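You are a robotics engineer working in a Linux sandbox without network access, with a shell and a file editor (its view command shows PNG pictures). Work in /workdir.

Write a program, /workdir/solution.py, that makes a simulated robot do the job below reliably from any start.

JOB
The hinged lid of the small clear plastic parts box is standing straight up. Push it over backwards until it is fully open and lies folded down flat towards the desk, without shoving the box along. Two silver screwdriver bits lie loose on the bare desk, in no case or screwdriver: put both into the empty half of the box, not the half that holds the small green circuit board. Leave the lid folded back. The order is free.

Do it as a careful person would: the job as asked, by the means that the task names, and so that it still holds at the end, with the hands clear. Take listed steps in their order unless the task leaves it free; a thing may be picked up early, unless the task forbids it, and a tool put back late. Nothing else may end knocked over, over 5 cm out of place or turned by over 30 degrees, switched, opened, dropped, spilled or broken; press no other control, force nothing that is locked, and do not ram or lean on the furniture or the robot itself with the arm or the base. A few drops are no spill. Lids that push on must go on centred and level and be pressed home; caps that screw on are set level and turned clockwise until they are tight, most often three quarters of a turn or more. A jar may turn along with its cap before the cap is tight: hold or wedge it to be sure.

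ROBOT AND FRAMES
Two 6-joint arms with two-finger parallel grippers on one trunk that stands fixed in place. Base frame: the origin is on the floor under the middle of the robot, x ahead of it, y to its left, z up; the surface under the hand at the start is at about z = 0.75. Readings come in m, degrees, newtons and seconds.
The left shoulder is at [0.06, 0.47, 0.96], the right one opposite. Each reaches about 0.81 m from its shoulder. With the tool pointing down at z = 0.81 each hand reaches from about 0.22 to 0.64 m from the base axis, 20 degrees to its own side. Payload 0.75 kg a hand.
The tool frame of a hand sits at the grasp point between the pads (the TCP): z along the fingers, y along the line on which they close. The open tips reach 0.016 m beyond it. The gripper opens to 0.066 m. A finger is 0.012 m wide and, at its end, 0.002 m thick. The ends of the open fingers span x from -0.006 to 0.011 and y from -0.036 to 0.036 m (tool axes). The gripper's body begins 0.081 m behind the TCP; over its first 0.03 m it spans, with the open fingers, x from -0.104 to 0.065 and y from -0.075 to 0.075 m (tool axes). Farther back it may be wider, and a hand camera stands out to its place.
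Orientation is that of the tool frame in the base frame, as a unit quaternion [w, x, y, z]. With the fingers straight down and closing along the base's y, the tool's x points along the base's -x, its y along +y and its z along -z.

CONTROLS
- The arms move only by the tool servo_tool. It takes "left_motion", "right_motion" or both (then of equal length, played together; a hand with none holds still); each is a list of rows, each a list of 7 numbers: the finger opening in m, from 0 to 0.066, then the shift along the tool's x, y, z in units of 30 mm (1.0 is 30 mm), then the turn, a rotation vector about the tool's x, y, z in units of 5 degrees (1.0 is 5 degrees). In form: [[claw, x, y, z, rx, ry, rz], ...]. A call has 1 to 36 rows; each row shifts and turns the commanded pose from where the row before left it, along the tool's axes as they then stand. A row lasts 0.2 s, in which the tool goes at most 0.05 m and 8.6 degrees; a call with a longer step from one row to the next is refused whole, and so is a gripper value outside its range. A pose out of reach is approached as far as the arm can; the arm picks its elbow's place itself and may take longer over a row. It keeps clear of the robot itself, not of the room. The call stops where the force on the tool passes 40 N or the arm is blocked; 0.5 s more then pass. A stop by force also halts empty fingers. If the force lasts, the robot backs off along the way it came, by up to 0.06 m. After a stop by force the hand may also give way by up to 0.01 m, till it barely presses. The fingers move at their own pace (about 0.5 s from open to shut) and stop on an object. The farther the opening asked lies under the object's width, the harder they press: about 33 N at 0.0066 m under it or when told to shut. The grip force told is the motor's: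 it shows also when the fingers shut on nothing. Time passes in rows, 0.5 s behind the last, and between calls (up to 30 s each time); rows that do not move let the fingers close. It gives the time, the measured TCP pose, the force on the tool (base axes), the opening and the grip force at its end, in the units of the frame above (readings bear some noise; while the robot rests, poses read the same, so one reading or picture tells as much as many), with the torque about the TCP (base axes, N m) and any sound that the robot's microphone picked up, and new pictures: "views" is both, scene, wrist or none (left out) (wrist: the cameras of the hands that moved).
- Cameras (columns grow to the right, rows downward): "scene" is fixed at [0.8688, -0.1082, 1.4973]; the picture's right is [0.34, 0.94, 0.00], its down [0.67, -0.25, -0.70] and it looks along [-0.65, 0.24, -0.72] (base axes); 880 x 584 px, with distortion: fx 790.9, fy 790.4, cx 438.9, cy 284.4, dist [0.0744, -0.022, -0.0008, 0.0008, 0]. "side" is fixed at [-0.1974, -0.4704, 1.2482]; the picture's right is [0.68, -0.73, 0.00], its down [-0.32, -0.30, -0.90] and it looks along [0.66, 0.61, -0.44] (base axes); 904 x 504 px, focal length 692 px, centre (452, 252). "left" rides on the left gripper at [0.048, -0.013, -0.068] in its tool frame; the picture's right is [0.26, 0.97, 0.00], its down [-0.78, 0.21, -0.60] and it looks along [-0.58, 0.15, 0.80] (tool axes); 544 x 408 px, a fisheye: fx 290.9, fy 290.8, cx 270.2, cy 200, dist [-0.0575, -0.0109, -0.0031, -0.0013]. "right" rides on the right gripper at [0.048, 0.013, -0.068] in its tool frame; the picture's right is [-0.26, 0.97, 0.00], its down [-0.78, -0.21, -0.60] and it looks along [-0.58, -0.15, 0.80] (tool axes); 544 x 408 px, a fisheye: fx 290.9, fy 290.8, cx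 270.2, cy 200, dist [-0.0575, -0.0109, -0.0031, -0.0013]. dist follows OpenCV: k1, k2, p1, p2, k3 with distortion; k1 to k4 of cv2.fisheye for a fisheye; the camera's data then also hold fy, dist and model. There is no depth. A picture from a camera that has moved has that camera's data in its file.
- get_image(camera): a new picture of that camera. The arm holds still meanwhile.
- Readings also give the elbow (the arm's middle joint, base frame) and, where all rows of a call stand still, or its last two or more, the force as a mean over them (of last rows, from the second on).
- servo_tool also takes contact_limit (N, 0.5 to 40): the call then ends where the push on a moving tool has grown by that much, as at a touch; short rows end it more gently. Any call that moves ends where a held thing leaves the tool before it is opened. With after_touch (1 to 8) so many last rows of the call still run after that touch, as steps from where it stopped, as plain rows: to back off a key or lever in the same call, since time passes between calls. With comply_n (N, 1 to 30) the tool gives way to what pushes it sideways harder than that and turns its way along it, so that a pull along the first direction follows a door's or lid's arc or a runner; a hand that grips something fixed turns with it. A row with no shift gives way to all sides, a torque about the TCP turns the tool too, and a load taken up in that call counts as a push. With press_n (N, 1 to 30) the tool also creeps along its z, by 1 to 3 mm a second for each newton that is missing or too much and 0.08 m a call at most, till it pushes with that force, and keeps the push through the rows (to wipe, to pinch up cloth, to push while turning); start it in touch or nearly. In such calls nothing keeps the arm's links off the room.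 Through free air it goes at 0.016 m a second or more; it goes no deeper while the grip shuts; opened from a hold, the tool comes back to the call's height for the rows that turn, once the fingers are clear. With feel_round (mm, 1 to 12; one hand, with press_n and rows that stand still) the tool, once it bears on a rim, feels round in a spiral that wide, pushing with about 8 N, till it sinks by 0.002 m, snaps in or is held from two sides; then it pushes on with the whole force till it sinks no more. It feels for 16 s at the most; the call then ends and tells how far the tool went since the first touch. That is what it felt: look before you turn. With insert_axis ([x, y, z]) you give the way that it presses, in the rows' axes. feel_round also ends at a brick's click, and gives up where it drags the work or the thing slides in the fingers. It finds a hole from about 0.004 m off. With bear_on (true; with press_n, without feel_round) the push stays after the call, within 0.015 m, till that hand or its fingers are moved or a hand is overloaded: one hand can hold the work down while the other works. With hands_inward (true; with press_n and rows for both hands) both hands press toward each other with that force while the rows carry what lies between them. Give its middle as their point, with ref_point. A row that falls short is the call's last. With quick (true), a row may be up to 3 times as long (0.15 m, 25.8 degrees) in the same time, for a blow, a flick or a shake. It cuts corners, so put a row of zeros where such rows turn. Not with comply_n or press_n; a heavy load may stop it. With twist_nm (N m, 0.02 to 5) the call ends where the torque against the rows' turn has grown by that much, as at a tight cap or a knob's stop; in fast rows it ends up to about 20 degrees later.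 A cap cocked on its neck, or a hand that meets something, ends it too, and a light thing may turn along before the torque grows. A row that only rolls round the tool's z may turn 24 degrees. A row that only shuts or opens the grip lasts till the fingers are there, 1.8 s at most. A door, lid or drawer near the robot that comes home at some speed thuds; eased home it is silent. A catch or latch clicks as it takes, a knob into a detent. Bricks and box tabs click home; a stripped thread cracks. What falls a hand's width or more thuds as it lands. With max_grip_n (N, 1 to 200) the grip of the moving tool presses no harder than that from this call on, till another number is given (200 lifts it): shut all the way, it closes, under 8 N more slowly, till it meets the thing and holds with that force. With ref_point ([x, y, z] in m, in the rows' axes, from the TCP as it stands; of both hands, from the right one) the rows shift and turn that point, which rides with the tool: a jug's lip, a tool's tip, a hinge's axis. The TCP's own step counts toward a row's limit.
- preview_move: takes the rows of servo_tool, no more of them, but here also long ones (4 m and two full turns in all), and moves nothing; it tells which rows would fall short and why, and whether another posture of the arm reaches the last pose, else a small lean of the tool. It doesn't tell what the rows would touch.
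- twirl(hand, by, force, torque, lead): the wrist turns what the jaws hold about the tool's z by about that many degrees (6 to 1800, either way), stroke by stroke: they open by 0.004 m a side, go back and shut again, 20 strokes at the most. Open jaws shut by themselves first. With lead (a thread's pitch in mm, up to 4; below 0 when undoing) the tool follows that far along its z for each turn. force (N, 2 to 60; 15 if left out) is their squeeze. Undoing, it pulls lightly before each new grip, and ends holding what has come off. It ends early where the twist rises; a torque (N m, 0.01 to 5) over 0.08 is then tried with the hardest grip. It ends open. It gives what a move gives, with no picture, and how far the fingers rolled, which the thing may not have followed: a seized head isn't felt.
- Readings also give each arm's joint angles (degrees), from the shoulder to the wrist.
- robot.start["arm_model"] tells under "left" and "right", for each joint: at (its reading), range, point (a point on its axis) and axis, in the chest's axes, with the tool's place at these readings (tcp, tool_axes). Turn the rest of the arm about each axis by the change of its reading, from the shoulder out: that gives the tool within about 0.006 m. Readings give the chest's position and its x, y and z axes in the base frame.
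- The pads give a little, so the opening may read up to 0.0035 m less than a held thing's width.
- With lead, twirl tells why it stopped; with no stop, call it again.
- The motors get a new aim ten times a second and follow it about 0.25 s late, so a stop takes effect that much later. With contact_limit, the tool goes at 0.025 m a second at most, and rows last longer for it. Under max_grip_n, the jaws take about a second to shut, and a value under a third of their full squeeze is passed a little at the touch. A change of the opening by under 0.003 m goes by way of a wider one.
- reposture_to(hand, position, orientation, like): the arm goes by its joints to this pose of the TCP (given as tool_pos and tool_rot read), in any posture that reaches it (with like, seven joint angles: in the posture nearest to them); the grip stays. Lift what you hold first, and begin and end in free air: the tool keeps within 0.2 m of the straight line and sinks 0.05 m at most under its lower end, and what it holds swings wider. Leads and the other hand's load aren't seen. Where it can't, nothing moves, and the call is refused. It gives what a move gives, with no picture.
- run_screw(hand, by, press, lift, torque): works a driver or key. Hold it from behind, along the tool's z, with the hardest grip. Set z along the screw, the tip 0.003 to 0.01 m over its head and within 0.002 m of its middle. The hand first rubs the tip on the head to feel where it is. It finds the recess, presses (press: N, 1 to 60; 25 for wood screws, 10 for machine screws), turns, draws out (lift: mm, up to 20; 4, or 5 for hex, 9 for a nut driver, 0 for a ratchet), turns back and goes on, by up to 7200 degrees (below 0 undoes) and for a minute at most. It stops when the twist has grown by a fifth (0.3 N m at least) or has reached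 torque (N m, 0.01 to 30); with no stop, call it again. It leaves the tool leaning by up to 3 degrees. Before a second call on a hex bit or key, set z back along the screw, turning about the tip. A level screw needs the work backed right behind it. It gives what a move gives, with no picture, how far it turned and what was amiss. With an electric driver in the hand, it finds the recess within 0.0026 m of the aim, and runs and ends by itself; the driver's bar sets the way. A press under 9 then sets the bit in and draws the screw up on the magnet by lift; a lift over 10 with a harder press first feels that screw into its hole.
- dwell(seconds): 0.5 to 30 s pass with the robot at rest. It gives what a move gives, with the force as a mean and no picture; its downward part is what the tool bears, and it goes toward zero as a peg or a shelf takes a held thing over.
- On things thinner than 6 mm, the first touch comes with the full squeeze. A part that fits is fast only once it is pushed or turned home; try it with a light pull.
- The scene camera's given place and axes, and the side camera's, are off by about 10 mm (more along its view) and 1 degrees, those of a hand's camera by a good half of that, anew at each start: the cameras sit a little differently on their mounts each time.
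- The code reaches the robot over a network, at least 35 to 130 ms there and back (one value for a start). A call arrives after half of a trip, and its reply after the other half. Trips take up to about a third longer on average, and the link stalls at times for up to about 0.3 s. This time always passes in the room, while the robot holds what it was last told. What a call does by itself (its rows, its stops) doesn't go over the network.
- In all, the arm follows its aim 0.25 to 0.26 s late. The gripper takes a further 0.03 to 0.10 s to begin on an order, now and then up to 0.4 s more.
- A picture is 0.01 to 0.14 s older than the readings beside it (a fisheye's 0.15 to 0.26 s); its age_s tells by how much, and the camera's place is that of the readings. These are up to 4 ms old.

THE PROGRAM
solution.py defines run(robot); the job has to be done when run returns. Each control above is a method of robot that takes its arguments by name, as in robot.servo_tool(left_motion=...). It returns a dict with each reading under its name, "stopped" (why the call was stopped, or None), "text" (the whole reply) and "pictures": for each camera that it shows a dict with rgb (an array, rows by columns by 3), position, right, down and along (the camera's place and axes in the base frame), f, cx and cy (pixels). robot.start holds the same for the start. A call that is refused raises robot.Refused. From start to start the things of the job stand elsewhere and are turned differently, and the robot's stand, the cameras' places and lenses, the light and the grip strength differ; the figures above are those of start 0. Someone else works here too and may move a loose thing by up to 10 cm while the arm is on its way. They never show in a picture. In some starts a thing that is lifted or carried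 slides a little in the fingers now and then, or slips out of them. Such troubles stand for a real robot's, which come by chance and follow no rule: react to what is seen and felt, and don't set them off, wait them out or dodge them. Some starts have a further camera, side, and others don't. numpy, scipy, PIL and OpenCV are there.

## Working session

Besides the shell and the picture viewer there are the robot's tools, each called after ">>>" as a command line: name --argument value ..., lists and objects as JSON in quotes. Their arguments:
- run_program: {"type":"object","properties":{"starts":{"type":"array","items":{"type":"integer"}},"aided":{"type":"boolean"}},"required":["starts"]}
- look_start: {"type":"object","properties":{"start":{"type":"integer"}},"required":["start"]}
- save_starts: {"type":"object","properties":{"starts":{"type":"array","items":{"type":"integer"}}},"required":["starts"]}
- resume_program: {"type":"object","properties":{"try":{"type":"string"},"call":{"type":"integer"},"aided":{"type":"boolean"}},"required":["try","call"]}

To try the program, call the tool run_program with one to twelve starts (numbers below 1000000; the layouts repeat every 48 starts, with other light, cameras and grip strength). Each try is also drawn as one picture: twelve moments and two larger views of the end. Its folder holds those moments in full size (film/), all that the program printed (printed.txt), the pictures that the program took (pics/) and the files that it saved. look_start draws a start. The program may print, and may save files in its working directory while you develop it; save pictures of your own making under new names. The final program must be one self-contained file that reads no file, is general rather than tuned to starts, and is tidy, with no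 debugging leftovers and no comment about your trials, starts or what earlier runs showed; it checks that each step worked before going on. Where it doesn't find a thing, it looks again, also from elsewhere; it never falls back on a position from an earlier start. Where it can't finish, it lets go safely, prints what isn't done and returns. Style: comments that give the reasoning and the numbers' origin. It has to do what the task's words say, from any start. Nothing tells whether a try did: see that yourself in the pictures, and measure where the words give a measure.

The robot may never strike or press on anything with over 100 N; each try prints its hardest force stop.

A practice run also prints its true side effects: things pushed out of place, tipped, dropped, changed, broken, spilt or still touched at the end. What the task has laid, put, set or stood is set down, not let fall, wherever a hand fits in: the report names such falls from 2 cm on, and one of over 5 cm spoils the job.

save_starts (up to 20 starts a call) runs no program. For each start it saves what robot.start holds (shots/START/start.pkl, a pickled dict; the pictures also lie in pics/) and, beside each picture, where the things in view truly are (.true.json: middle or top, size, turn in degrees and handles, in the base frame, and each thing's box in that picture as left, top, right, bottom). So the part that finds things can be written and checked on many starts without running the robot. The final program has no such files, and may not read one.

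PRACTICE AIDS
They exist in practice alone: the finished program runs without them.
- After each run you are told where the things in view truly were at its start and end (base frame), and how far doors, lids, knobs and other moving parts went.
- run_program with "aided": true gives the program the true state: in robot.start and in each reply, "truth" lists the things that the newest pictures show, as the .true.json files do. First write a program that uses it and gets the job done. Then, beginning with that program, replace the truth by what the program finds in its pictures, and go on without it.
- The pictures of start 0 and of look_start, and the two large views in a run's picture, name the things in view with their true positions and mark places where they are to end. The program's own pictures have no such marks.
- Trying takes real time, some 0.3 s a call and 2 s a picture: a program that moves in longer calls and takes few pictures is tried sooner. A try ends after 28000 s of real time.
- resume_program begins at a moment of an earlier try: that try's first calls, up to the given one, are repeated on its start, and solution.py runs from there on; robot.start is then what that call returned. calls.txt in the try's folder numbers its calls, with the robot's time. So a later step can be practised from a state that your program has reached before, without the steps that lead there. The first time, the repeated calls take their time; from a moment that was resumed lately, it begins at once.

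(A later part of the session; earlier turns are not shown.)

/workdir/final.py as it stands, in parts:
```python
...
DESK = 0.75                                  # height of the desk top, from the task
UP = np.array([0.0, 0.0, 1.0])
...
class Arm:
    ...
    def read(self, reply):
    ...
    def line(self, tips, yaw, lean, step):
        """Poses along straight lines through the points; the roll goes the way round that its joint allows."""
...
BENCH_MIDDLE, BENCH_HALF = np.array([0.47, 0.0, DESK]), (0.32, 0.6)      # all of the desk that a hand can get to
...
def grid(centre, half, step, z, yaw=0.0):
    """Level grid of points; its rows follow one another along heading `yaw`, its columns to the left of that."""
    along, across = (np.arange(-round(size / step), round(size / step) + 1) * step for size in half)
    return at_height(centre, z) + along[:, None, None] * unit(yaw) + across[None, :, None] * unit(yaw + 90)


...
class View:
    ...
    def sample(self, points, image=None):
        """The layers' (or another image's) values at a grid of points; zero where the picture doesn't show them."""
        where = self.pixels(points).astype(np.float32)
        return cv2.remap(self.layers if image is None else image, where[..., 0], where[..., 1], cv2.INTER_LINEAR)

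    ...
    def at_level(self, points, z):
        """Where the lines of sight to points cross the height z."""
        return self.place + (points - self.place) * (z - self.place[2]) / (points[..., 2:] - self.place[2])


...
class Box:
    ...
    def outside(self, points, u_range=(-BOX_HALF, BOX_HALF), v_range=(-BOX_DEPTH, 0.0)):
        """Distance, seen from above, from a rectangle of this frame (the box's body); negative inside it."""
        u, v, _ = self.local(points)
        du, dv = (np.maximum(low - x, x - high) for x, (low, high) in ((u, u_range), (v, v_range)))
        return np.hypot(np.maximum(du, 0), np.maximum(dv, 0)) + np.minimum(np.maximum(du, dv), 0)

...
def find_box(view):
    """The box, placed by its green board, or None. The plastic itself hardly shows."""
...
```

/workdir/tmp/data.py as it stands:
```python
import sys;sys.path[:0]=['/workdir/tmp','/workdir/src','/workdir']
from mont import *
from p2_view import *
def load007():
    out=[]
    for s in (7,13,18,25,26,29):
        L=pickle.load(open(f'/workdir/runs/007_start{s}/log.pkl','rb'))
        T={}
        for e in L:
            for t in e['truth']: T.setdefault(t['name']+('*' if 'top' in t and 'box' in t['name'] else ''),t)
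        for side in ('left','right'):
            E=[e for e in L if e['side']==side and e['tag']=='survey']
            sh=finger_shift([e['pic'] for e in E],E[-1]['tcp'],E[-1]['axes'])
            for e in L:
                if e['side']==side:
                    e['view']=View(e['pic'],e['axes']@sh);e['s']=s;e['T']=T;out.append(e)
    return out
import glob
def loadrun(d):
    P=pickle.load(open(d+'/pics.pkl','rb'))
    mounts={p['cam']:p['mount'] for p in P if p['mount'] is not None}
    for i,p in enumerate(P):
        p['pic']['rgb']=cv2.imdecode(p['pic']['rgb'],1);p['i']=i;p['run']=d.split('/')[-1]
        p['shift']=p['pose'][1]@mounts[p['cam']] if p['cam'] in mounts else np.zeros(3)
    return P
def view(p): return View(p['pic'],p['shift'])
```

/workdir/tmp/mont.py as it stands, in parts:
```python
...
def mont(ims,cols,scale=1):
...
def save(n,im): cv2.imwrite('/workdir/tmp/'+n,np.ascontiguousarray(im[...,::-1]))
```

View /workdir/tmp/a.png

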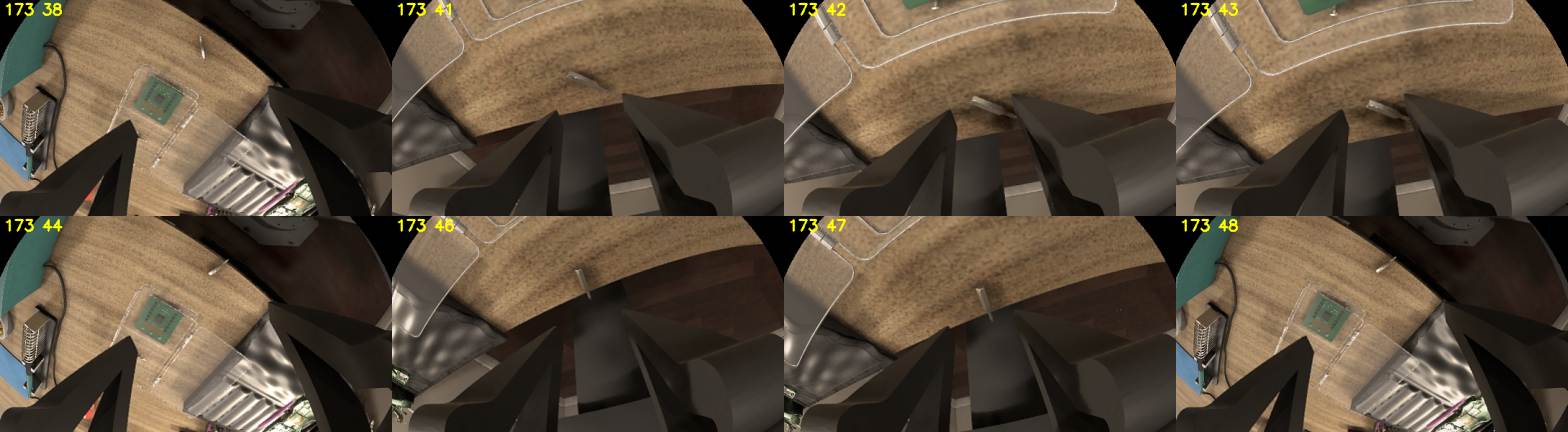

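```bash
cd /workdir && cat > tmp/picks.py <<'E'
import sys,re,numpy as np
wrap=lambda a:(a+180)%360-180
rows=[]
for d in sys.argv[1:]:
    L=open(d+'/dev.txt').read().split('\n');lid=None
    for i,l in enumerate(L):
        if '<inspect' in l: lid=float(re.search(r'lid ([\d.]+)',l)[1])
        if '> straddle' in l:
            m=re.search(r'straddle +(\w+) Bit\(\[([-\d. ]+)\] ax(-?\d+).*yaw(-?\d+) lean\[([-\d. ]+)\] c([\d.]+)',l)
            ax,yaw=float(m[3]),float(m[4]);lean=np.array(m[5].split(),float)
            u=np.array([np.cos(np.radians(yaw)),np.sin(np.radians(yaw))]);pitch=lean@u;roll=lean@[-u[1],u[0]]
            skew=(yaw-ax+90)%180-90;z=None;res='ok';n=0;w=None;qs=[]
            for l2 in L[i+1:]:
                if '! ' in l2: res='MISS';break
                if re.search(r'> (deliver|fetch|open_lid)',l2): break
                if 'trace_bit' in l2: qs.append((re.search(r'q([\d.]+)',l2) or [0,'-'])[1])
                k=re.search(r'\. [lr] \[([-\d. ]+)\] w([\d.]+)',l2)
                if k:
                    if 0.007<float(k[2])<0.0105: z=float(k[1].split()[2])
                    w=k[2]
            low=z and z-0.005*abs(np.sin(np.radians(pitch)))
            rows.append((res,abs(skew),'%s %s %s lid%3.0f skew%4.0f pitch%4.0f roll%4.0f c%5s low%.4f w%s %s %s'%(d[-3:],m[1][0],m[2],lid,skew,pitch,roll,m[6],low or 0,w,qs,res)))
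print(len(rows))
for r in sorted(rows):
    if r[0]!='ok' or r[1]>12 or float(re.search('low([\d.]+)',r[2])[1])>0.7525: print(r[2])
E
python tmp/picks.py runs/016* runs/017* runs/018* 2>/dev/null
```

```text
81
136 r 0.2991 -0.1286 lid 56 skew   0 pitch   0 roll   0 c 12.3 low0.7540 w0.0121 ['0.90'] MISS
107 r 0.4931 -0.2080 lid168 skew -14 pitch  -0 roll  -8 c  7.6 low0.7544 w0.0114 ['0.74'] MISS
104 r 0.5125 -0.2547 lid166 skew -30 pitch   5 roll  -8 c  9.2 low0.7546 w0.0115 ['0.91'] MISS
107 r 0.3998 -0.1821 lid 60 skew -32 pitch   0 roll   0 c 13.5 low0.7551 w0.0122 ['0.76', '0.84', '0.85'] MISS
141 r 0.3967 -0.2226 lid 64 skew  43 pitch   5 roll  -4 c  9.7 low0.7505 w0.0110 ['0.91'] MISS
173 r 0.3588 -0.1088 lid170 skew -43 pitch  20 roll  -4 c  8.1 low0.7538 w0.0116 ['0.61', '-'] MISS
141 r 0.4093 -0.2358 lid 65 skew -45 pitch   5 roll  -4 c  7.9 low0.7501 w0.0097 ['0.79'] MISS
154 r 0.3466 -0.2239 lid 61 skew  46 pitch   4 roll  -4 c 11.2 low0.7502 w0.0098 ['0.91'] MISS
182 r 0.3053 -0.0963 lid170 skew -47 pitch  15 roll  -4 c 15.6 low0.7517 w0.0123 ['0.66', '-'] MISS
127 r 0.4872 -0.0117 lid166 skew   0 pitch  16 roll   0 c  1.6 low0.7539 w0.0040 ['0.91'] ok
155 r 0.4004 -0.1821 lid 60 skew   1 pitch   0 roll   0 c 10.6 low0.7530 w0.0038 ['0.86', '0.87'] ok
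100 r 0.2997 -0.2273 lid 64 skew  13 pitch -10 roll   8 c 13.0 low0.7490 w0.0041 ['0.90'] ok
120 l 0.5582 0.2018 lid170 skew -13 pitch   0 roll   0 c 10.5 low0.7495 w0.0042 ['0.85'] ok
148 l 0.5065 0.2048 lid168 skew -13 pitch   5 roll  -4 c  4.5 low0.7506 w0.0043 ['0.91'] ok
100 r 0.3642 -0.2410 lid170 skew -14 pitch  -5 roll  -4 c  5.8 low0.7493 w0.0039 ['0.85', '0.85', '0.85'] ok
106 l 0.5567 0.2031 lid170 skew -14 pitch   5 roll  -4 c 39.7 low0.7502 w0.0037 ['0.78'] ok
127 l 0.5564 0.3067 lid166 skew -14 pitch   5 roll   4 c  7.0 low0.7507 w0.0041 ['0.84'] ok
134 l 0.5570 0.2069 lid170 skew -14 pitch   5 roll  -4 c  3.9 low0.7486 w0.0039 ['0.90'] ok
141 r 0.4026 -0.2226 lid 65 skew  14 pitch   5 roll  -8 c  7.3 low0.7503 w0.0037 ['0.95'] ok
145 r 0.5125 -0.1183 lid170 skew -14 pitch   5 roll   1 c  1.4 low0.7492 w0.0037 ['0.91'] ok
152 l 0.6058 0.2058 lid170 skew -14 pitch  -0 roll  -8 c 22.1 low0.7483 w0.0037 ['0.88'] ok
106 r 0.3475 -0.2235 lid 62 skew -15 pitch -10 roll  -4 c  9.6 low0.7498 w0.0038 ['0.84'] ok
136 l 0.5044 0.3090 lid168 skew -15 pitch   0 roll  -4 c  5.0 low0.7506 w0.0043 ['0.89'] ok
139 r 0.3482 -0.1822 lid 60 skew -16 pitch   0 roll   4 c  8.4 low0.7505 w0.0038 ['0.90'] ok
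146 r 0.2969 -0.1745 lid 62 skew -16 pitch   5 roll   4 c  8.5 low0.7510 w0.0040 ['0.78'] ok
148 r 0.2983 -0.2283 lid 63 skew  16 pitch -15 roll   8 c 17.0 low0.7493 w0.0039 ['0.90'] ok
173 r 0.3952 -0.2250 lid170 skew  16 pitch -20 roll  -4 c  5.2 low0.7499 w0.0040 ['0.89', '0.90'] ok
174 r 0.3458 -0.2224 lid170 skew  16 pitch -25 roll   0 c  6.6 low0.7470 w0.0041 ['0.87'] ok
133 l 0.5049 0.2060 lid168 skew  17 pitch   5 roll   8 c  6.7 low0.7497 w0.0040 ['0.91'] ok
149 r 0.5689 -0.0565 lid170 skew -17 pitch  25 roll   0 c  6.2 low0.7531 w0.0043 ['0.90'] ok
149 l 0.5527 0.2591 lid170 skew  19 pitch   5 roll   4 c  4.7 low0.7513 w0.0043 ['0.90'] ok
133 r 0.4631 -0.0781 lid168 skew  26 pitch  15 roll  -0 c  3.5 low0.7462 w0.0039 ['0.89'] ok
132 r 0.3982 -0.2286 lid 86 skew  28 pitch   0 roll  -4 c  8.9 low0.7503 w0.0043 ['0.92'] ok
133 r 0.2994 -0.2334 lid 66 skew  28 pitch   4 roll   4 c 15.6 low0.7488 w0.0041 ['0.93'] ok
152 r 0.3968 -0.2295 lid 94 skew  28 pitch  -0 roll  -8 c 13.3 low0.7492 w0.0039 ['0.92'] ok
104 r 0.3971 -0.2304 lid 92 skew  29 pitch  -0 roll  -8 c 11.8 low0.7493 w0.0040 ['0.93'] ok
146 r 0.4944 -0.0974 lid170 skew -29 pitch  10 roll  -0 c  2.6 low0.7506 w0.0039 ['0.89'] ok
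174 r 0.3408 -0.1206 lid170 skew -29 pitch  15 roll   0 c  3.4 low0.7496 w0.0035 ['0.74'] ok
107 r 0.4000 -0.1800 lid 60 skew  30 pitch   0 roll   4 c 12.5 low0.7510 w0.0041 ['0.87'] ok
133 r 0.3434 -0.0823 lid168 skew  30 pitch   5 roll  -0 c  3.1 low0.7476 w0.0046 ['0.86'] ok
136 l 0.4564 0.0267 lid168 skew  31 pitch   0 roll  -4 c  3.8 low0.7494 w0.0040 ['0.91'] ok
126 r 0.3598 -0.0583 lid170 skew  32 pitch   5 roll   8 c  9.2 low0.7511 w0.0042 ['0.85'] ok
153 l 0.4622 0.0352 lid168 skew  33 pitch  -0 roll  -8 c 11.0 low0.7508 w0.0039 ['0.91'] ok
107 l 0.6051 0.2533 lid168 skew  34 pitch   0 roll  -4 c 41.0 low0.7508 w0.0041 ['0.89'] ok
145 r 0.3508 -0.1793 lid 63 skew  43 pitch  -0 roll   4 c 19.0 low0.7500 w0.0042 ['0.90'] ok
134 r 0.3105 -0.0510 lid170 skew -44 pitch  10 roll  -8 c 33.3 low0.7528 w0.0036 ['0.75'] ok
149 r 0.3471 -0.1743 lid 94 skew  44 pitch   0 roll  -4 c 10.4 low0.7506 w0.0041 ['0.91'] ok
153 r 0.2983 -0.1311 lid 60 skew  44 pitch  -0 roll  -4 c 13.4 low0.7514 w0.0041 ['0.89'] ok
101 r 0.3474 -0.1745 lid 94 skew  45 pitch   5 roll  -8 c 12.9 low0.7513 w0.0036 ['0.91'] ok
105 r 0.2978 -0.1324 lid 60 skew  45 pitch  -0 roll  -4 c 11.3 low0.7515 w0.0041 ['0.85'] ok
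127 r 0.3452 -0.1238 lid 92 skew  45 pitch   4 roll  -4 c 17.6 low0.7518 w0.0042 ['0.89'] ok
132 l 0.6099 0.2029 lid170 skew  45 pitch  10 roll   4 c 32.0 low0.7523 w0.0040 ['0.75'] ok
136 r 0.2994 -0.1310 lid 60 skew  45 pitch   0 roll  -8 c 22.7 low0.0000 w0.0041 ['0.91'] ok
154 r 0.3618 -0.2371 lid 61 skew -45 pitch  10 roll  -8 c  9.9 low0.7501 w0.0039 ['0.77'] ok
182 r 0.3439 -0.2216 lid170 skew  47 pitch  10 roll  -4 c  9.0 low0.7493 w0.0037 ['0.87'] ok
```

```bash
cd /workdir && cp -r src tmp/src_v3 && cp final.py tmp/solution_v3b.py
cd tmp && cat > c8.py <<'E'
from data import *
from p4_plan import *
import sys,time,json
out=[]
for r in sys.argv[1:]:
    P=loadrun('/workdir/runs/'+r)
    S=[p for p in P if p['stack'][-1]=='survey' and p['cam']!='scene'][:16]
    V=[view(p) for p in S]
    box=min([(np.linalg.norm(b.board-v.place),b) for v in V if (b:=find_box(v))],key=lambda x:x[0])[1]
    pts=grid(BENCH_MIDDLE,BENCH_HALF,0.005,DESK);levels=np.arange(0,0.101,0.01)
    tops=np.where(box.outside(pts)<0.012,0.0,0.11)
    for v in V:
        d=np.linalg.norm(pts-v.place,axis=-1)
        wood=binary_opening((v.sample(pts)[...,2]>0.5)&(d<0.38),np.ones((3,3)))
        for h in levels:
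            cells=(v.at_level(pts+h*UP,DESK)-pts[0,0])[...,:2]/0.005
            free=map_coordinates(wood,np.moveaxis(cells,-1,0),order=0)
            tops[free]=np.minimum(tops[free],h)
    rows=(tops==0).sum(axis=1);edge=pts[np.argmax(rows>20),0,0]
    f=P[-1]['T']['clear parts box lid'];b0=next(p['T']['1.8 mm flat bit']['centre'] for p in P if '1.8 mm flat bit' in p['T']);ox,oy=round(b0[0]-.349,2),round(b0[1]+.177,2)
    print(r,'edge %.3f'%(edge-ox),ox,oy)
    im=cv2.applyColorMap(np.uint8(tops/0.11*255),cv2.COLORMAP_JET)[...,::-1];im=np.ascontiguousarray(cv2.resize(im,None,fx=5,fy=5,interpolation=0))
    px=lambda x,y:(int((y+oy-pts[0,0,1])*1000+2),int((x+ox-pts[0,0,0])*1000+2))
    cv2.rectangle(im,px(.325,-.355),px(.445,-.245),(255,255,255),2);cv2.line(im,px(.3,-.6),px(.3,.6),(255,255,255),1)
    out.append(im[::-1,::-1][90:600,200:1050])
save('a.png',mont(out,3,0.6))
E
python c8.py 018_start173 018_start182 018_start141 018_start154 017_start136 016_start104 016_start107 016_start105 018_start153
```

```text
018_start173 edge 0.160 0.05 -0.05
018_start182 edge 0.190 0.0 -0.05
018_start141 edge 0.170 0.05 -0.05
018_start154 edge 0.210 0.0 -0.05
017_start136 edge 0.245 -0.05 0.05
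016_start104 edge 0.275 0.05 -0.05
016_start107 edge 0.125 0.05 0.0
016_start105 edge 0.255 -0.05 0.05
018_start153 edge 0.265 -0.05 0.05
```

View /workdir/tmp/a.png

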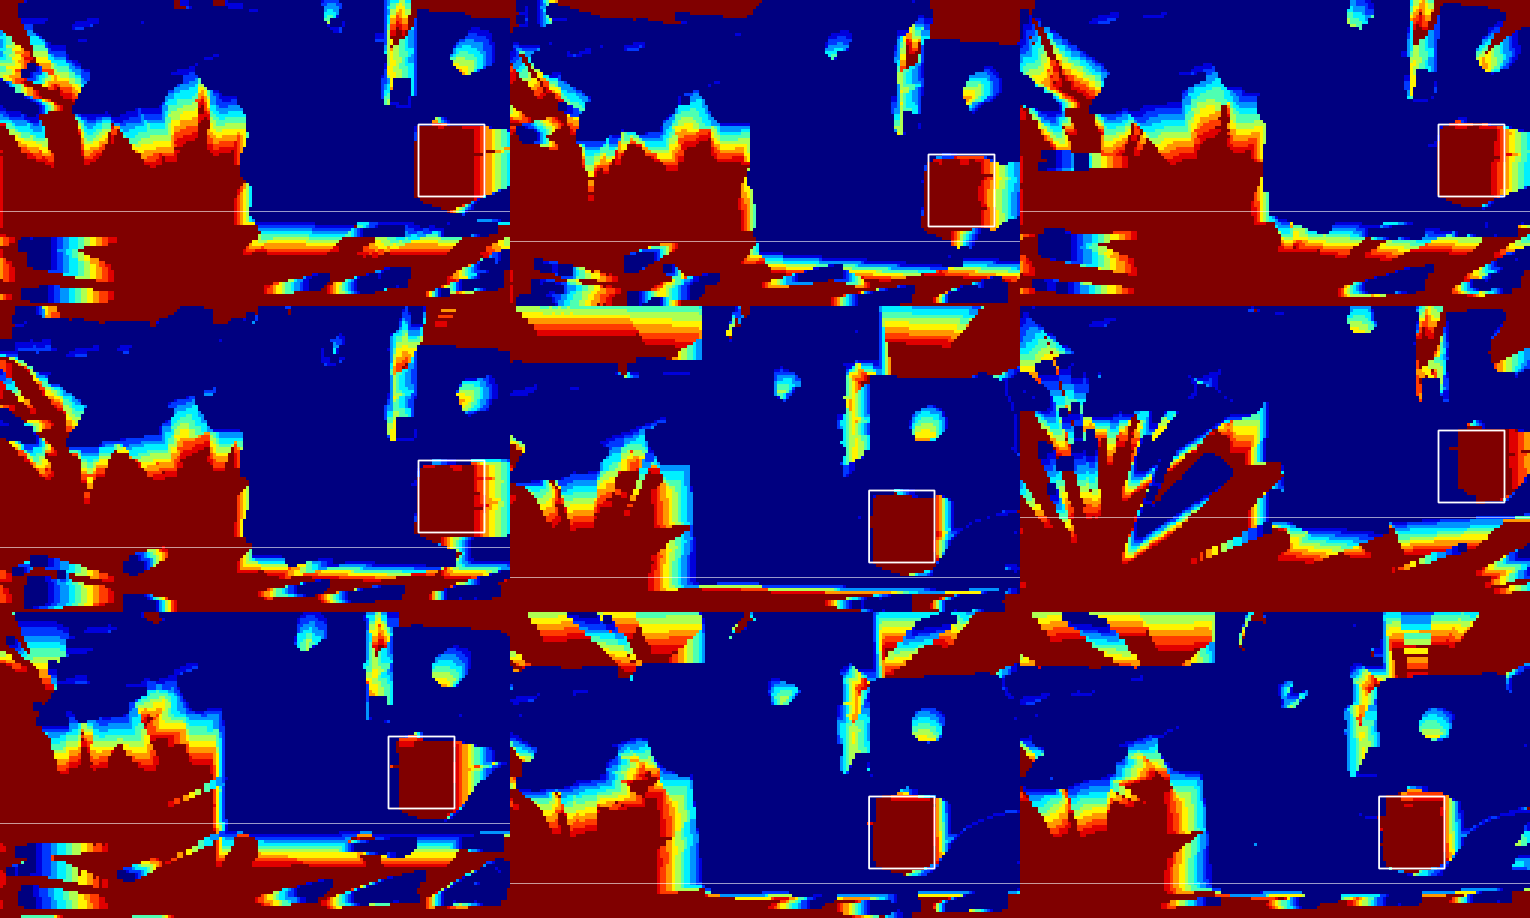

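```bash
cd /workdir && wc -l src/*.py && cat src/p1_motion.py
```

```text
   72 src/dev.py
   57 src/exp.py
  270 src/p1_motion.py
  125 src/p2_view.py
  226 src/p3_find.py
  173 src/p4_plan.py
  408 src/p5_job.py
 1331 total
import cv2
import numpy as np
from scipy.optimize import least_squares
from scipy.spatial.transform import Rotation

DESK = 0.75                                  # height of the desk top, from the task
UP = np.array([0.0, 0.0, 1.0])
FINGERS_DOWN = np.diag([-1.0, 1.0, -1.0])    # tool axes with the fingers straight down
TIP = np.array([0.003, 0.0, 0.016])          # middle of the fingers' ends, tool frame
WRIST = np.array([0.0, 0.0, -0.2])           # wrist centre, tool frame (arm model)
REACH = 0.575                                # of 0.606; with a straighter elbow its friction reads as 40 N at the hand
OPEN = 0.066
PINCH = 0.0025                               # 7 N on a 4 mm bit (5 N a mm); a full squeeze shoots it out of the tips
TRAVEL = 0.885                               # tip height that clears the upright lid (0.85) and the clutter


class Trouble(Exception):
    """A step did not work out; the caller backs off, looks again and retries."""


def unit(angle):
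    """Level unit vector at a heading in degrees."""
    return np.array([np.cos(np.radians(angle)), np.sin(np.radians(angle)), 0.0])


def heading(vector):
    return np.degrees(np.arctan2(vector[1], vector[0]))


def wrap(angle):
    return (angle + 180.0) % 360.0 - 180.0


def at_height(point, z):
    return np.array([point[0], point[1], z])


def apart(a, b):
    """Distance of two points, seen from above."""
    return float(np.hypot(a[0] - b[0], a[1] - b[1]))


def attitude(yaw, lean=(0.0, 0.0)):
    """Tool axes: the hand camera faces heading `yaw`, the fingers lean by the level vector `lean` (degrees)."""
    tilt = Rotation.from_rotvec([lean[1], -lean[0], 0.0], degrees=True)
    return (tilt * Rotation.from_euler("z", yaw, degrees=True)).as_matrix() @ FINGERS_DOWN


def yaw_and_lean(axes):
    """The inverse of attitude()."""
    level = axes[:2, 2]
    size = np.linalg.norm(level)
    lean = level / max(size, 1e-9) * np.degrees(np.arctan2(size, -axes[2, 2]))
    upright = attitude(0.0, lean) @ FINGERS_DOWN
    return heading(-(upright.T @ axes)[:, 0]), lean


class Arm:
    """One arm: its readings, its kinematics, and moves that make up for the joints' friction."""

    JOINTS = [0, 1, 3, 4, 5, 6]              # the third of the seven readings is a fixed dummy

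    def __init__(self, robot, side):
        self.robot, self.side = robot, side
        model = robot.start["arm_model"][side]
        chest = np.array(robot.start["chest position"])
        self.zero = np.array(model["at"])[self.JOINTS]
        self.limits = np.array(model["range"])[self.JOINTS]
        self.pivots = np.array(model["point"])[self.JOINTS] + chest
        spins = np.array(model["axis"])[self.JOINTS]
        self.spins = spins / np.linalg.norm(spins, axis=1, keepdims=True)
        self.zero_tcp = np.array(model["tcp"]) + chest
        self.zero_axes = Rotation.from_matrix(np.array(model["tool_axes"]).T).as_matrix()
        self.shoulder = self.pivots[1]
        self.slack = np.zeros(6)             # command minus reading, per joint, in degrees
        self.opening = OPEN
        self.mount = None                    # the hand camera's offset from its given place, once measured
        self.tilt = np.zeros(3)              # the hand's true attitude against the read one, seen along the arm
        self.bumps = []                      # where the fingertips were when a move was stopped by force
        self.joints = self.zero
        self.read(robot.start)

    def read(self, reply):
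        w, x, y, z = reply[self.side + "_tool_rot"]
        self.axes = Rotation.from_quat([x, y, z, w]).as_matrix()
        self.tcp = np.array(reply[self.side + "_tool_pos"])
        self.tip = self.tcp + self.axes @ TIP
        self.joints = self.inverse(self.tip, self.axes, np.array(reply[self.side + "_joint angles"])[self.JOINTS])
        self.width = reply[self.side + "_gripper_width"]
        self.squeeze = reply[self.side + "_grasp_force"]
        self.force = np.array(reply[self.side + "_force"])

    def forward(self, joints):
        """TCP, tool axes and Jacobian at these joint angles."""
        turn, shift, lines = np.eye(3), np.zeros(3), []
        for pivot, spin, angle in zip(self.pivots, self.spins, np.radians(joints - self.zero)):
            lines.append((turn @ pivot + shift, turn @ spin))
            step = cv2.Rodrigues(spin * angle)[0]
            turn, shift = turn @ step, turn @ (pivot - step @ pivot) + shift
        tcp = turn @ self.zero_tcp + shift
        points, spins = np.array(lines).transpose(1, 0, 2)
        return tcp, turn @ self.zero_axes, np.hstack([np.cross(spins, tcp - points), spins]).T

    def inverse(self, tip, axes, joints):
        """Joint angles for a pose, by Newton steps from a posture close by."""
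        for _ in range(12):
            tcp, now, jacobian = self.forward(joints)
            miss = np.r_[tip - axes @ TIP - tcp, cv2.Rodrigues(axes @ now.T)[0].ravel()]
            if np.abs(miss).max() < 2e-5:
                break
            joints = joints + np.clip(np.degrees(np.linalg.lstsq(jacobian, miss, rcond=1e-3)[0]), -15, 15)
        return joints

    def bearing(self, point):
        return heading(point - self.shoulder)

    def stretch(self, tip, axes):
        return np.linalg.norm(tip + axes @ (WRIST - TIP) - self.shoulder)

    def lean_to_reach(self, tip, lean=(0.0, 0.0)):
        """Adds as much outward lean as it takes to bring the wrist within reach."""
        outward, lean = unit(self.bearing(tip))[:2], np.array(lean, float)
        while self.stretch(tip, attitude(0.0, lean)) > REACH and np.linalg.norm(lean) < 70:
            lean += 0.25 * outward
        return lean

    def joints_allow(self, tip, lean):
        """Whether the joints before the roll stay 4 degrees inside their ranges at this pose."""
        joints = self.inverse(tip, attitude(self.bearing(tip), lean), np.r_[self.joints[:5], 0.0])[:5]
        return bool(np.all((joints > self.limits[:5, 0] + 4) & (joints < self.limits[:5, 1] - 4)))

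    def dead_band(self, joints):
        """How far each joint trails its command while it turns down / up (degrees, measured in free air).

        The shoulder's friction grows with its load, so with the hand's distance: over 2 cm at the fingers.
        """
        distance = apart(self.forward(joints)[0], self.shoulder)
        return (np.array([-0.2, -3.4 * distance, -0.1, 0.0, -0.45, -0.2]),
                np.array([0.15, 0.35, 0.65, 0.0, 0.0, 0.25]))

    def line(self, tips, yaw, lean, step):
        """Poses along straight lines through the points; the roll goes the way round that its joint allows."""
        yaw0, lean0 = yaw_and_lean(self.axes)
        corners = np.vstack([self.tip, tips])
        lengths = np.r_[0.0, np.cumsum(np.linalg.norm(np.diff(corners, axis=0), axis=1) + 1e-9)]
        bearing0, bearing1 = self.bearing(corners[0]), self.bearing(corners[-1])
        roll0, roll1 = wrap(yaw0 - bearing0), wrap(yaw - bearing1)
        turn = max(abs(roll1 - roll0 + bearing1 - bearing0), np.linalg.norm(lean - lean0))
        count = int(max(1, np.ceil(lengths[-1] / step), np.ceil(turn / 6.0)))
        poses = []
        for share in np.arange(1, count + 1) / count:
            point = np.array([np.interp(share * lengths[-1], lengths, axis) for axis in corners.T])
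            poses.append((point, attitude(self.bearing(point) + roll0 + share * (roll1 - roll0),
                                          self.lean_to_reach(point, lean0 + share * (lean - lean0)))))
        return poses

    def follow(self, poses):
        """Takes the tip through the poses. A joint that turns round gets its dead band added at once."""
        joints, slack = self.joints, self.slack
        commands, sense, anchor = [joints + slack], np.zeros(6), joints
        for tip, axes in poses:
            target = self.inverse(tip, axes, joints)
            # A joint counts as under way once it is to go 0.15 degrees: about a millimetre at the fingers.
            moved = np.abs(target - anchor) > 0.15
            sense = np.where(moved, np.sign(target - anchor), sense)
            anchor = np.where(moved, target, anchor)
            low, high = self.dead_band(target)
            slack = np.where(sense > 0, high, np.where(sense < 0, low, slack))
            if len(commands) == 1:
                commands.append(joints + slack)
            joints = target
            commands.append(joints + slack)
        before = self.joints
        self.play(self.rows(commands))
        # A joint that did turn is at the edge of its band; one that stuck has taken up part of it.
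        low, high = self.dead_band(self.joints)
        turned = (np.abs(self.joints - before) > 0.3) & (sense != 0)
        self.slack = np.where(turned, slack, np.clip(commands[-1] - self.joints, low, high))

    def lower(self, z):
        """Goes on from a descent in steps of 2 mm: to the height z, or till the fingers bear on something.

        Friction alone makes the hand trail and shows as force, so a touch is when both grow (2 N a millimetre).
        """
        top, sliding, sunk = self.tip[2], max(self.force[2], 4.0), 0.0
        while self.tip[2] > z + 0.0005:
            depth = np.clip(self.tip[2] - z, 0.001, 0.002)
            command = self.joints + self.slack
            deeper = self.inverse(self.tip - depth * UP, self.axes, self.joints) + self.slack
            self.play(self.rows([command, deeper]))
            self.slack, sunk = deeper - self.joints, sunk + depth
            behind = sunk - (top - self.tip[2])
            if behind > 0.007 or behind > 0.0015 and self.force[2] > sliding + 3.0:
                break

    def relax(self):
        """Puts each command in the middle of its dead band: the hand stays where it is, and presses on nothing."""
        middle = np.mean(self.dead_band(self.joints), axis=0)
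        self.play(self.rows([self.joints + self.slack, self.joints + middle]))
        self.slack = middle

    def rows(self, commands):
        """servo_tool rows (units of 30 mm and 5 degrees) through these joint commands."""
        rows = []
        for start, end in zip(commands, commands[1:]):
            (tcp0, axes0, _), (tcp1, axes1, _) = self.forward(start), self.forward(end)
            turn = Rotation.from_matrix(axes0.T @ axes1).as_rotvec()
            parts = int(max(np.linalg.norm(tcp1 - tcp0) / 0.048, np.degrees(np.linalg.norm(turn)) / 8.4)) + 1
            for part in range(parts):
                axes = axes0 @ Rotation.from_rotvec(turn * part / parts).as_matrix()
                row = np.r_[self.opening, axes.T @ (tcp1 - tcp0) / 0.03 / parts, np.degrees(turn) / 5.0 / parts]
                rows.append(row.tolist())
        return rows

    def play(self, rows):
        rows = rows + [[self.opening, 0, 0, 0, 0, 0, 0]]     # the arm is 0.25 s late: let it settle
        for first in range(0, len(rows), 36):
            held = self.holds()
            reply = self.robot.servo_tool(**{self.side + "_motion": rows[first:first + 36]})
            self.read(reply)
            if reply["stopped"]:
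                self.slack = np.zeros(6)     # after a stop the command is put where the tool is
                if held == self.holds():     # else it stopped because the bit slipped out
                    self.bumps.append(self.tip)
                raise Trouble(f"the {self.side} arm stopped: {reply['stopped']}")

    def move(self, tip, yaw=None, lean=None, step=0.025, via=()):
        """Takes the tip along straight lines, `step` metres a row."""
        yaw_now, lean_now = yaw_and_lean(self.axes)
        self.follow(self.line([*via, tip], yaw_now if yaw is None else yaw,
                              lean_now if lean is None else np.array(lean, float), step))

    def rise(self, z=TRAVEL):
        if self.tip[2] < z - 0.012:
            self.move(at_height(self.tip, z), via=[self.tip + 0.01 * UP], step=0.012)

    def travel(self, tip, yaw, lean=(0.0, 0.0), opening=OPEN):
        """Up out of the clutter first; the fingers change their opening only on the way across."""
        self.rise()
        self.opening = PINCH if self.holds() else opening
        self.move(tip, yaw, lean)

    def hover(self, point, yaw):
        """Points the fingers at a spot from above; the hand camera then has it in clear view, short of them."""
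        outward, tip, lean = unit(self.bearing(point)), at_height(point, TRAVEL), 0.0
        while self.stretch(tip, attitude(0.0, lean * outward[:2])) > REACH and lean < 50:
            lean += 0.5
            tip = at_height(point - (TRAVEL - DESK) * np.tan(np.radians(lean)) * outward, TRAVEL)
        self.travel(tip, yaw, lean * outward[:2])

    def grip(self, opening):
        self.opening = opening
        self.play([[opening, 0, 0, 0, 0, 0, 0]])

    def lowest(self):
        """Height of the lowest corner of the tilted fingertips, which are 10 mm wide."""
        return self.tip[2] - 0.005 * abs(self.axes[2, 0]) - self.opening / 2 * abs(self.axes[2, 1])

    def holds(self):
        """The pinch leaves a gap, so empty fingers press with next to nothing."""
        return self.opening == PINCH and self.squeeze > 2.0

    def park(self):
        """High up on its own side, out of the other arm's way."""
        spot = np.array([0.33, np.sign(self.shoulder[1]) * 0.36, 0.98])
        if np.linalg.norm(self.tip - spot) > 0.03:
            self.travel(spot, 0.0)

    def picture(self):
        return self.robot.get_image(camera=self.side)["pictures"][self.side]
```

```bash
cd /workdir && cat src/p2_view.py
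```

```text
from p1_motion import *
import copy
# ---8<---

BENCH_MIDDLE, BENCH_HALF = np.array([0.47, 0.0, DESK]), (0.32, 0.6)      # all of the desk that a hand can get to

# Outline of a fingertip as the hand camera sees it: outer edge, near corner, far corner, inner edge (tool frame).
FINGER_OUTLINE = np.array([[0.0155, 0.009, -0.009], [0.008, 0.0, 0.016], [-0.002, 0.0, 0.016],
                           [-0.0115, 0.0025, -0.009]])


def grid(centre, half, step, z, yaw=0.0):
    """Level grid of points; its rows follow one another along heading `yaw`, its columns to the left of that."""
    along, across = (np.arange(-round(size / step), round(size / step) + 1) * step for size in half)
    return at_height(centre, z) + along[:, None, None] * unit(yaw) + across[None, :, None] * unit(yaw + 90)


def colours(rgb):
    """Four layers: how much greyer than the desk a pixel is, how much greener, whether it is bare wood, how bright.

    Ratios of the channels don't change with light and shade, and taking them against the desk's own removes
    the camera's colour cast. In log(red / blue), steel is 0.15 to 0.3 greyer than the wood.
    """
    red, green, blue = np.log(rgb + 6.0).transpose(2, 0, 1)
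    warm, yellow = red - blue, green - blue
    clipped = rgb > 250
    brown = (warm > 0.15) & (yellow > 0.35 * warm) & (yellow < 0.95 * warm) & (green > np.log(70)) & ~clipped[..., 0]
    if brown.sum() > 500:                    # lamplight makes grey things brown too, but the wood is the warmest
        brown &= np.abs(warm - np.percentile(warm[brown], 85)) < 0.12
    desk_warm, desk_yellow = (np.median(warm[brown]), np.median(yellow[brown])) if brown.sum() > 500 else (0.4, 0.24)
    less_warm, less_yellow = desk_warm - warm, desk_yellow - yellow
    # Under the lamp red clips first: then green against blue tells (0.6 as strongly); after green, only white does.
    grey = np.where(clipped[..., 0], np.minimum(less_warm, less_yellow / 0.6), less_warm)
    glare = cv2.medianBlur(rgb[..., 1].astype(np.uint8), 31) > 236
    grey[glare & clipped[..., 1] & ~clipped[..., 2]] = 0.0
    greenness = np.where(clipped[..., 0], 0.0, less_warm - less_yellow)
    grey, greenness = (cv2.GaussianBlur(layer, (0, 0), 0.7) for layer in (grey, greenness))
    wood = (np.abs(grey) < 0.12) & (np.abs(greenness) < 0.1) & (green > np.log(45))
    return np.dstack([grey, greenness, wood, rgb.mean(axis=2)]).astype(np.float32)


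class View:
    """A picture with its camera: maps between points in the base frame and pixels."""

    def __init__(self, picture, shift=(0.0, 0.0, 0.0)):
        self.rgb = np.asarray(picture["rgb"], np.float32)
        self.place = np.array(picture["position"]) + shift
        self.axes = Rotation.from_matrix([picture["right"], picture["down"], picture["along"]]).as_matrix()
        self.focal = np.array([picture["f"], picture.get("fy", picture["f"])])
        self.centre = np.array([picture["cx"], picture["cy"]])
        self.fisheye = picture.get("model") == "fisheye"
        self.dist = np.r_[picture.get("dist", []), np.zeros(5)]
        self.layers = colours(self.rgb)

    def pixels(self, points):
        """Where points show. Those far off the lens's axis, where its formula folds over, go off the picture."""
        x, y, z = np.moveaxis((np.asarray(points) - self.place) @ self.axes.T, -1, 0)
        radius = np.hypot(x, y) + 1e-9
        angle, d = np.arctan2(radius, z), self.dist
        if self.fisheye:
            bent = angle * np.polyval([d[3], d[2], d[1], d[0], 1.0], angle ** 2)
            flat, seen = np.stack([x, y], -1) * (bent / radius)[..., None], angle < 1.0
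        else:
            x, y = x / z, y / z
            r2 = x * x + y * y
            gain = np.polyval([d[4], d[1], d[0], 1.0], r2)
            flat = np.stack([x * gain + 2 * d[2] * x * y + d[3] * (r2 + 2 * x * x),
                             y * gain + 2 * d[3] * x * y + d[2] * (r2 + 2 * y * y)], -1)
            seen = angle < 0.9
        return np.where(seen[..., None], flat * self.focal + self.centre, -100.0)

    def sample(self, points, image=None):
        """The layers' (or another image's) values at a grid of points; zero where the picture doesn't show them."""
        where = self.pixels(points).astype(np.float32)
        return cv2.remap(self.layers if image is None else image, where[..., 0], where[..., 1], cv2.INTER_LINEAR)

    def field(self, z):
        """A 1 mm grid over the part of the desk that this camera shows sharply enough."""
        if not self.fisheye:
            return grid(BENCH_MIDDLE, BENCH_HALF, 0.001, z)
        height = self.place[2] - z
        return grid(self.place + 0.8 * height * self.axes[2], (0.85 * height + 0.02,) * 2, 0.001, z)

    def shows(self, points, tip, axes):
        """Whether points are in the picture, and seen in front of the hand's open fingertips or between them."""
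        x, y, _ = np.moveaxis((self.at_level(points, tip[2]) - tip) @ axes, -1, 0)
        framed = self.sample(points, np.ones_like(self.rgb[..., 0])) > 0.99
        return framed & ((x > 0.014) | (np.abs(y) < OPEN / 2 - 0.008))

    def turned(self, pivot, turn):
        """The same picture, its camera turned about a point."""
        view = copy.copy(self)
        view.place, view.axes = pivot + turn.apply(self.place - pivot), turn.apply(self.axes)
        return view

    def at_level(self, points, z):
        """Where the lines of sight to points cross the height z."""
        return self.place + (points - self.place) * (z - self.place[2]) / (points[..., 2:] - self.place[2])


def finger_shift(pictures, tcp, axes):
    """How far the hand camera sits from its given place (tool frame), found from the open fingertips.

    The camera's mount is off by some 5 mm, more than a bit is wide. The fingers stay put in its pictures
    while the desk passes behind them, so in the brightest value of each pixel they alone are dark.
    """
    view = View(pictures[-1])
    bright = np.log(np.max([np.mean(picture["rgb"], axis=2) for picture in pictures], axis=0) + 20.0)
    apexes, found = [], []
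    for side in (-1.0, 1.0):
        outline = tcp + (FINGER_OUTLINE + [0.0, OPEN / 2, 0.0]) * [1.0, side, 1.0] @ axes.T
        corners = view.pixels(outline)
        wedge = np.zeros((101, 101), np.uint8)
        cv2.fillPoly(wedge, [np.round((corners - corners[1] + 50) * 16).astype(np.int32)], 1, shift=4)
        rim = cv2.morphologyEx(wedge, cv2.MORPH_GRADIENT, cv2.getStructuringElement(cv2.MORPH_ELLIPSE, (7, 7)))
        rim = rim * (np.hypot(*np.mgrid[-50:51, -50:51]) < 30)
        inside, outside = rim * wedge, rim * (1 - wedge)
        contrast = cv2.filter2D(bright, -1, outside / outside.sum() - inside / inside.sum())
        rows, columns = np.indices(contrast.shape)
        contrast[np.hypot(columns - corners[1, 0], rows - corners[1, 1]) > 55] = -1.0
        apexes.append(outline[1])
        found.append(np.unravel_index(contrast.argmax(), contrast.shape)[::-1])
    fit = least_squares(lambda shift: (view.pixels(apexes - axes @ shift) - found).ravel(), np.zeros(3), x_scale=1e-3)
    # The mount is off by 6 mm or so along each axis; four times that, or a poor fit, means the tips weren't seen.
    return fit.x if np.abs(fit.x).max() < 0.025 and np.abs(fit.fun).max() < 4.0 else None
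```

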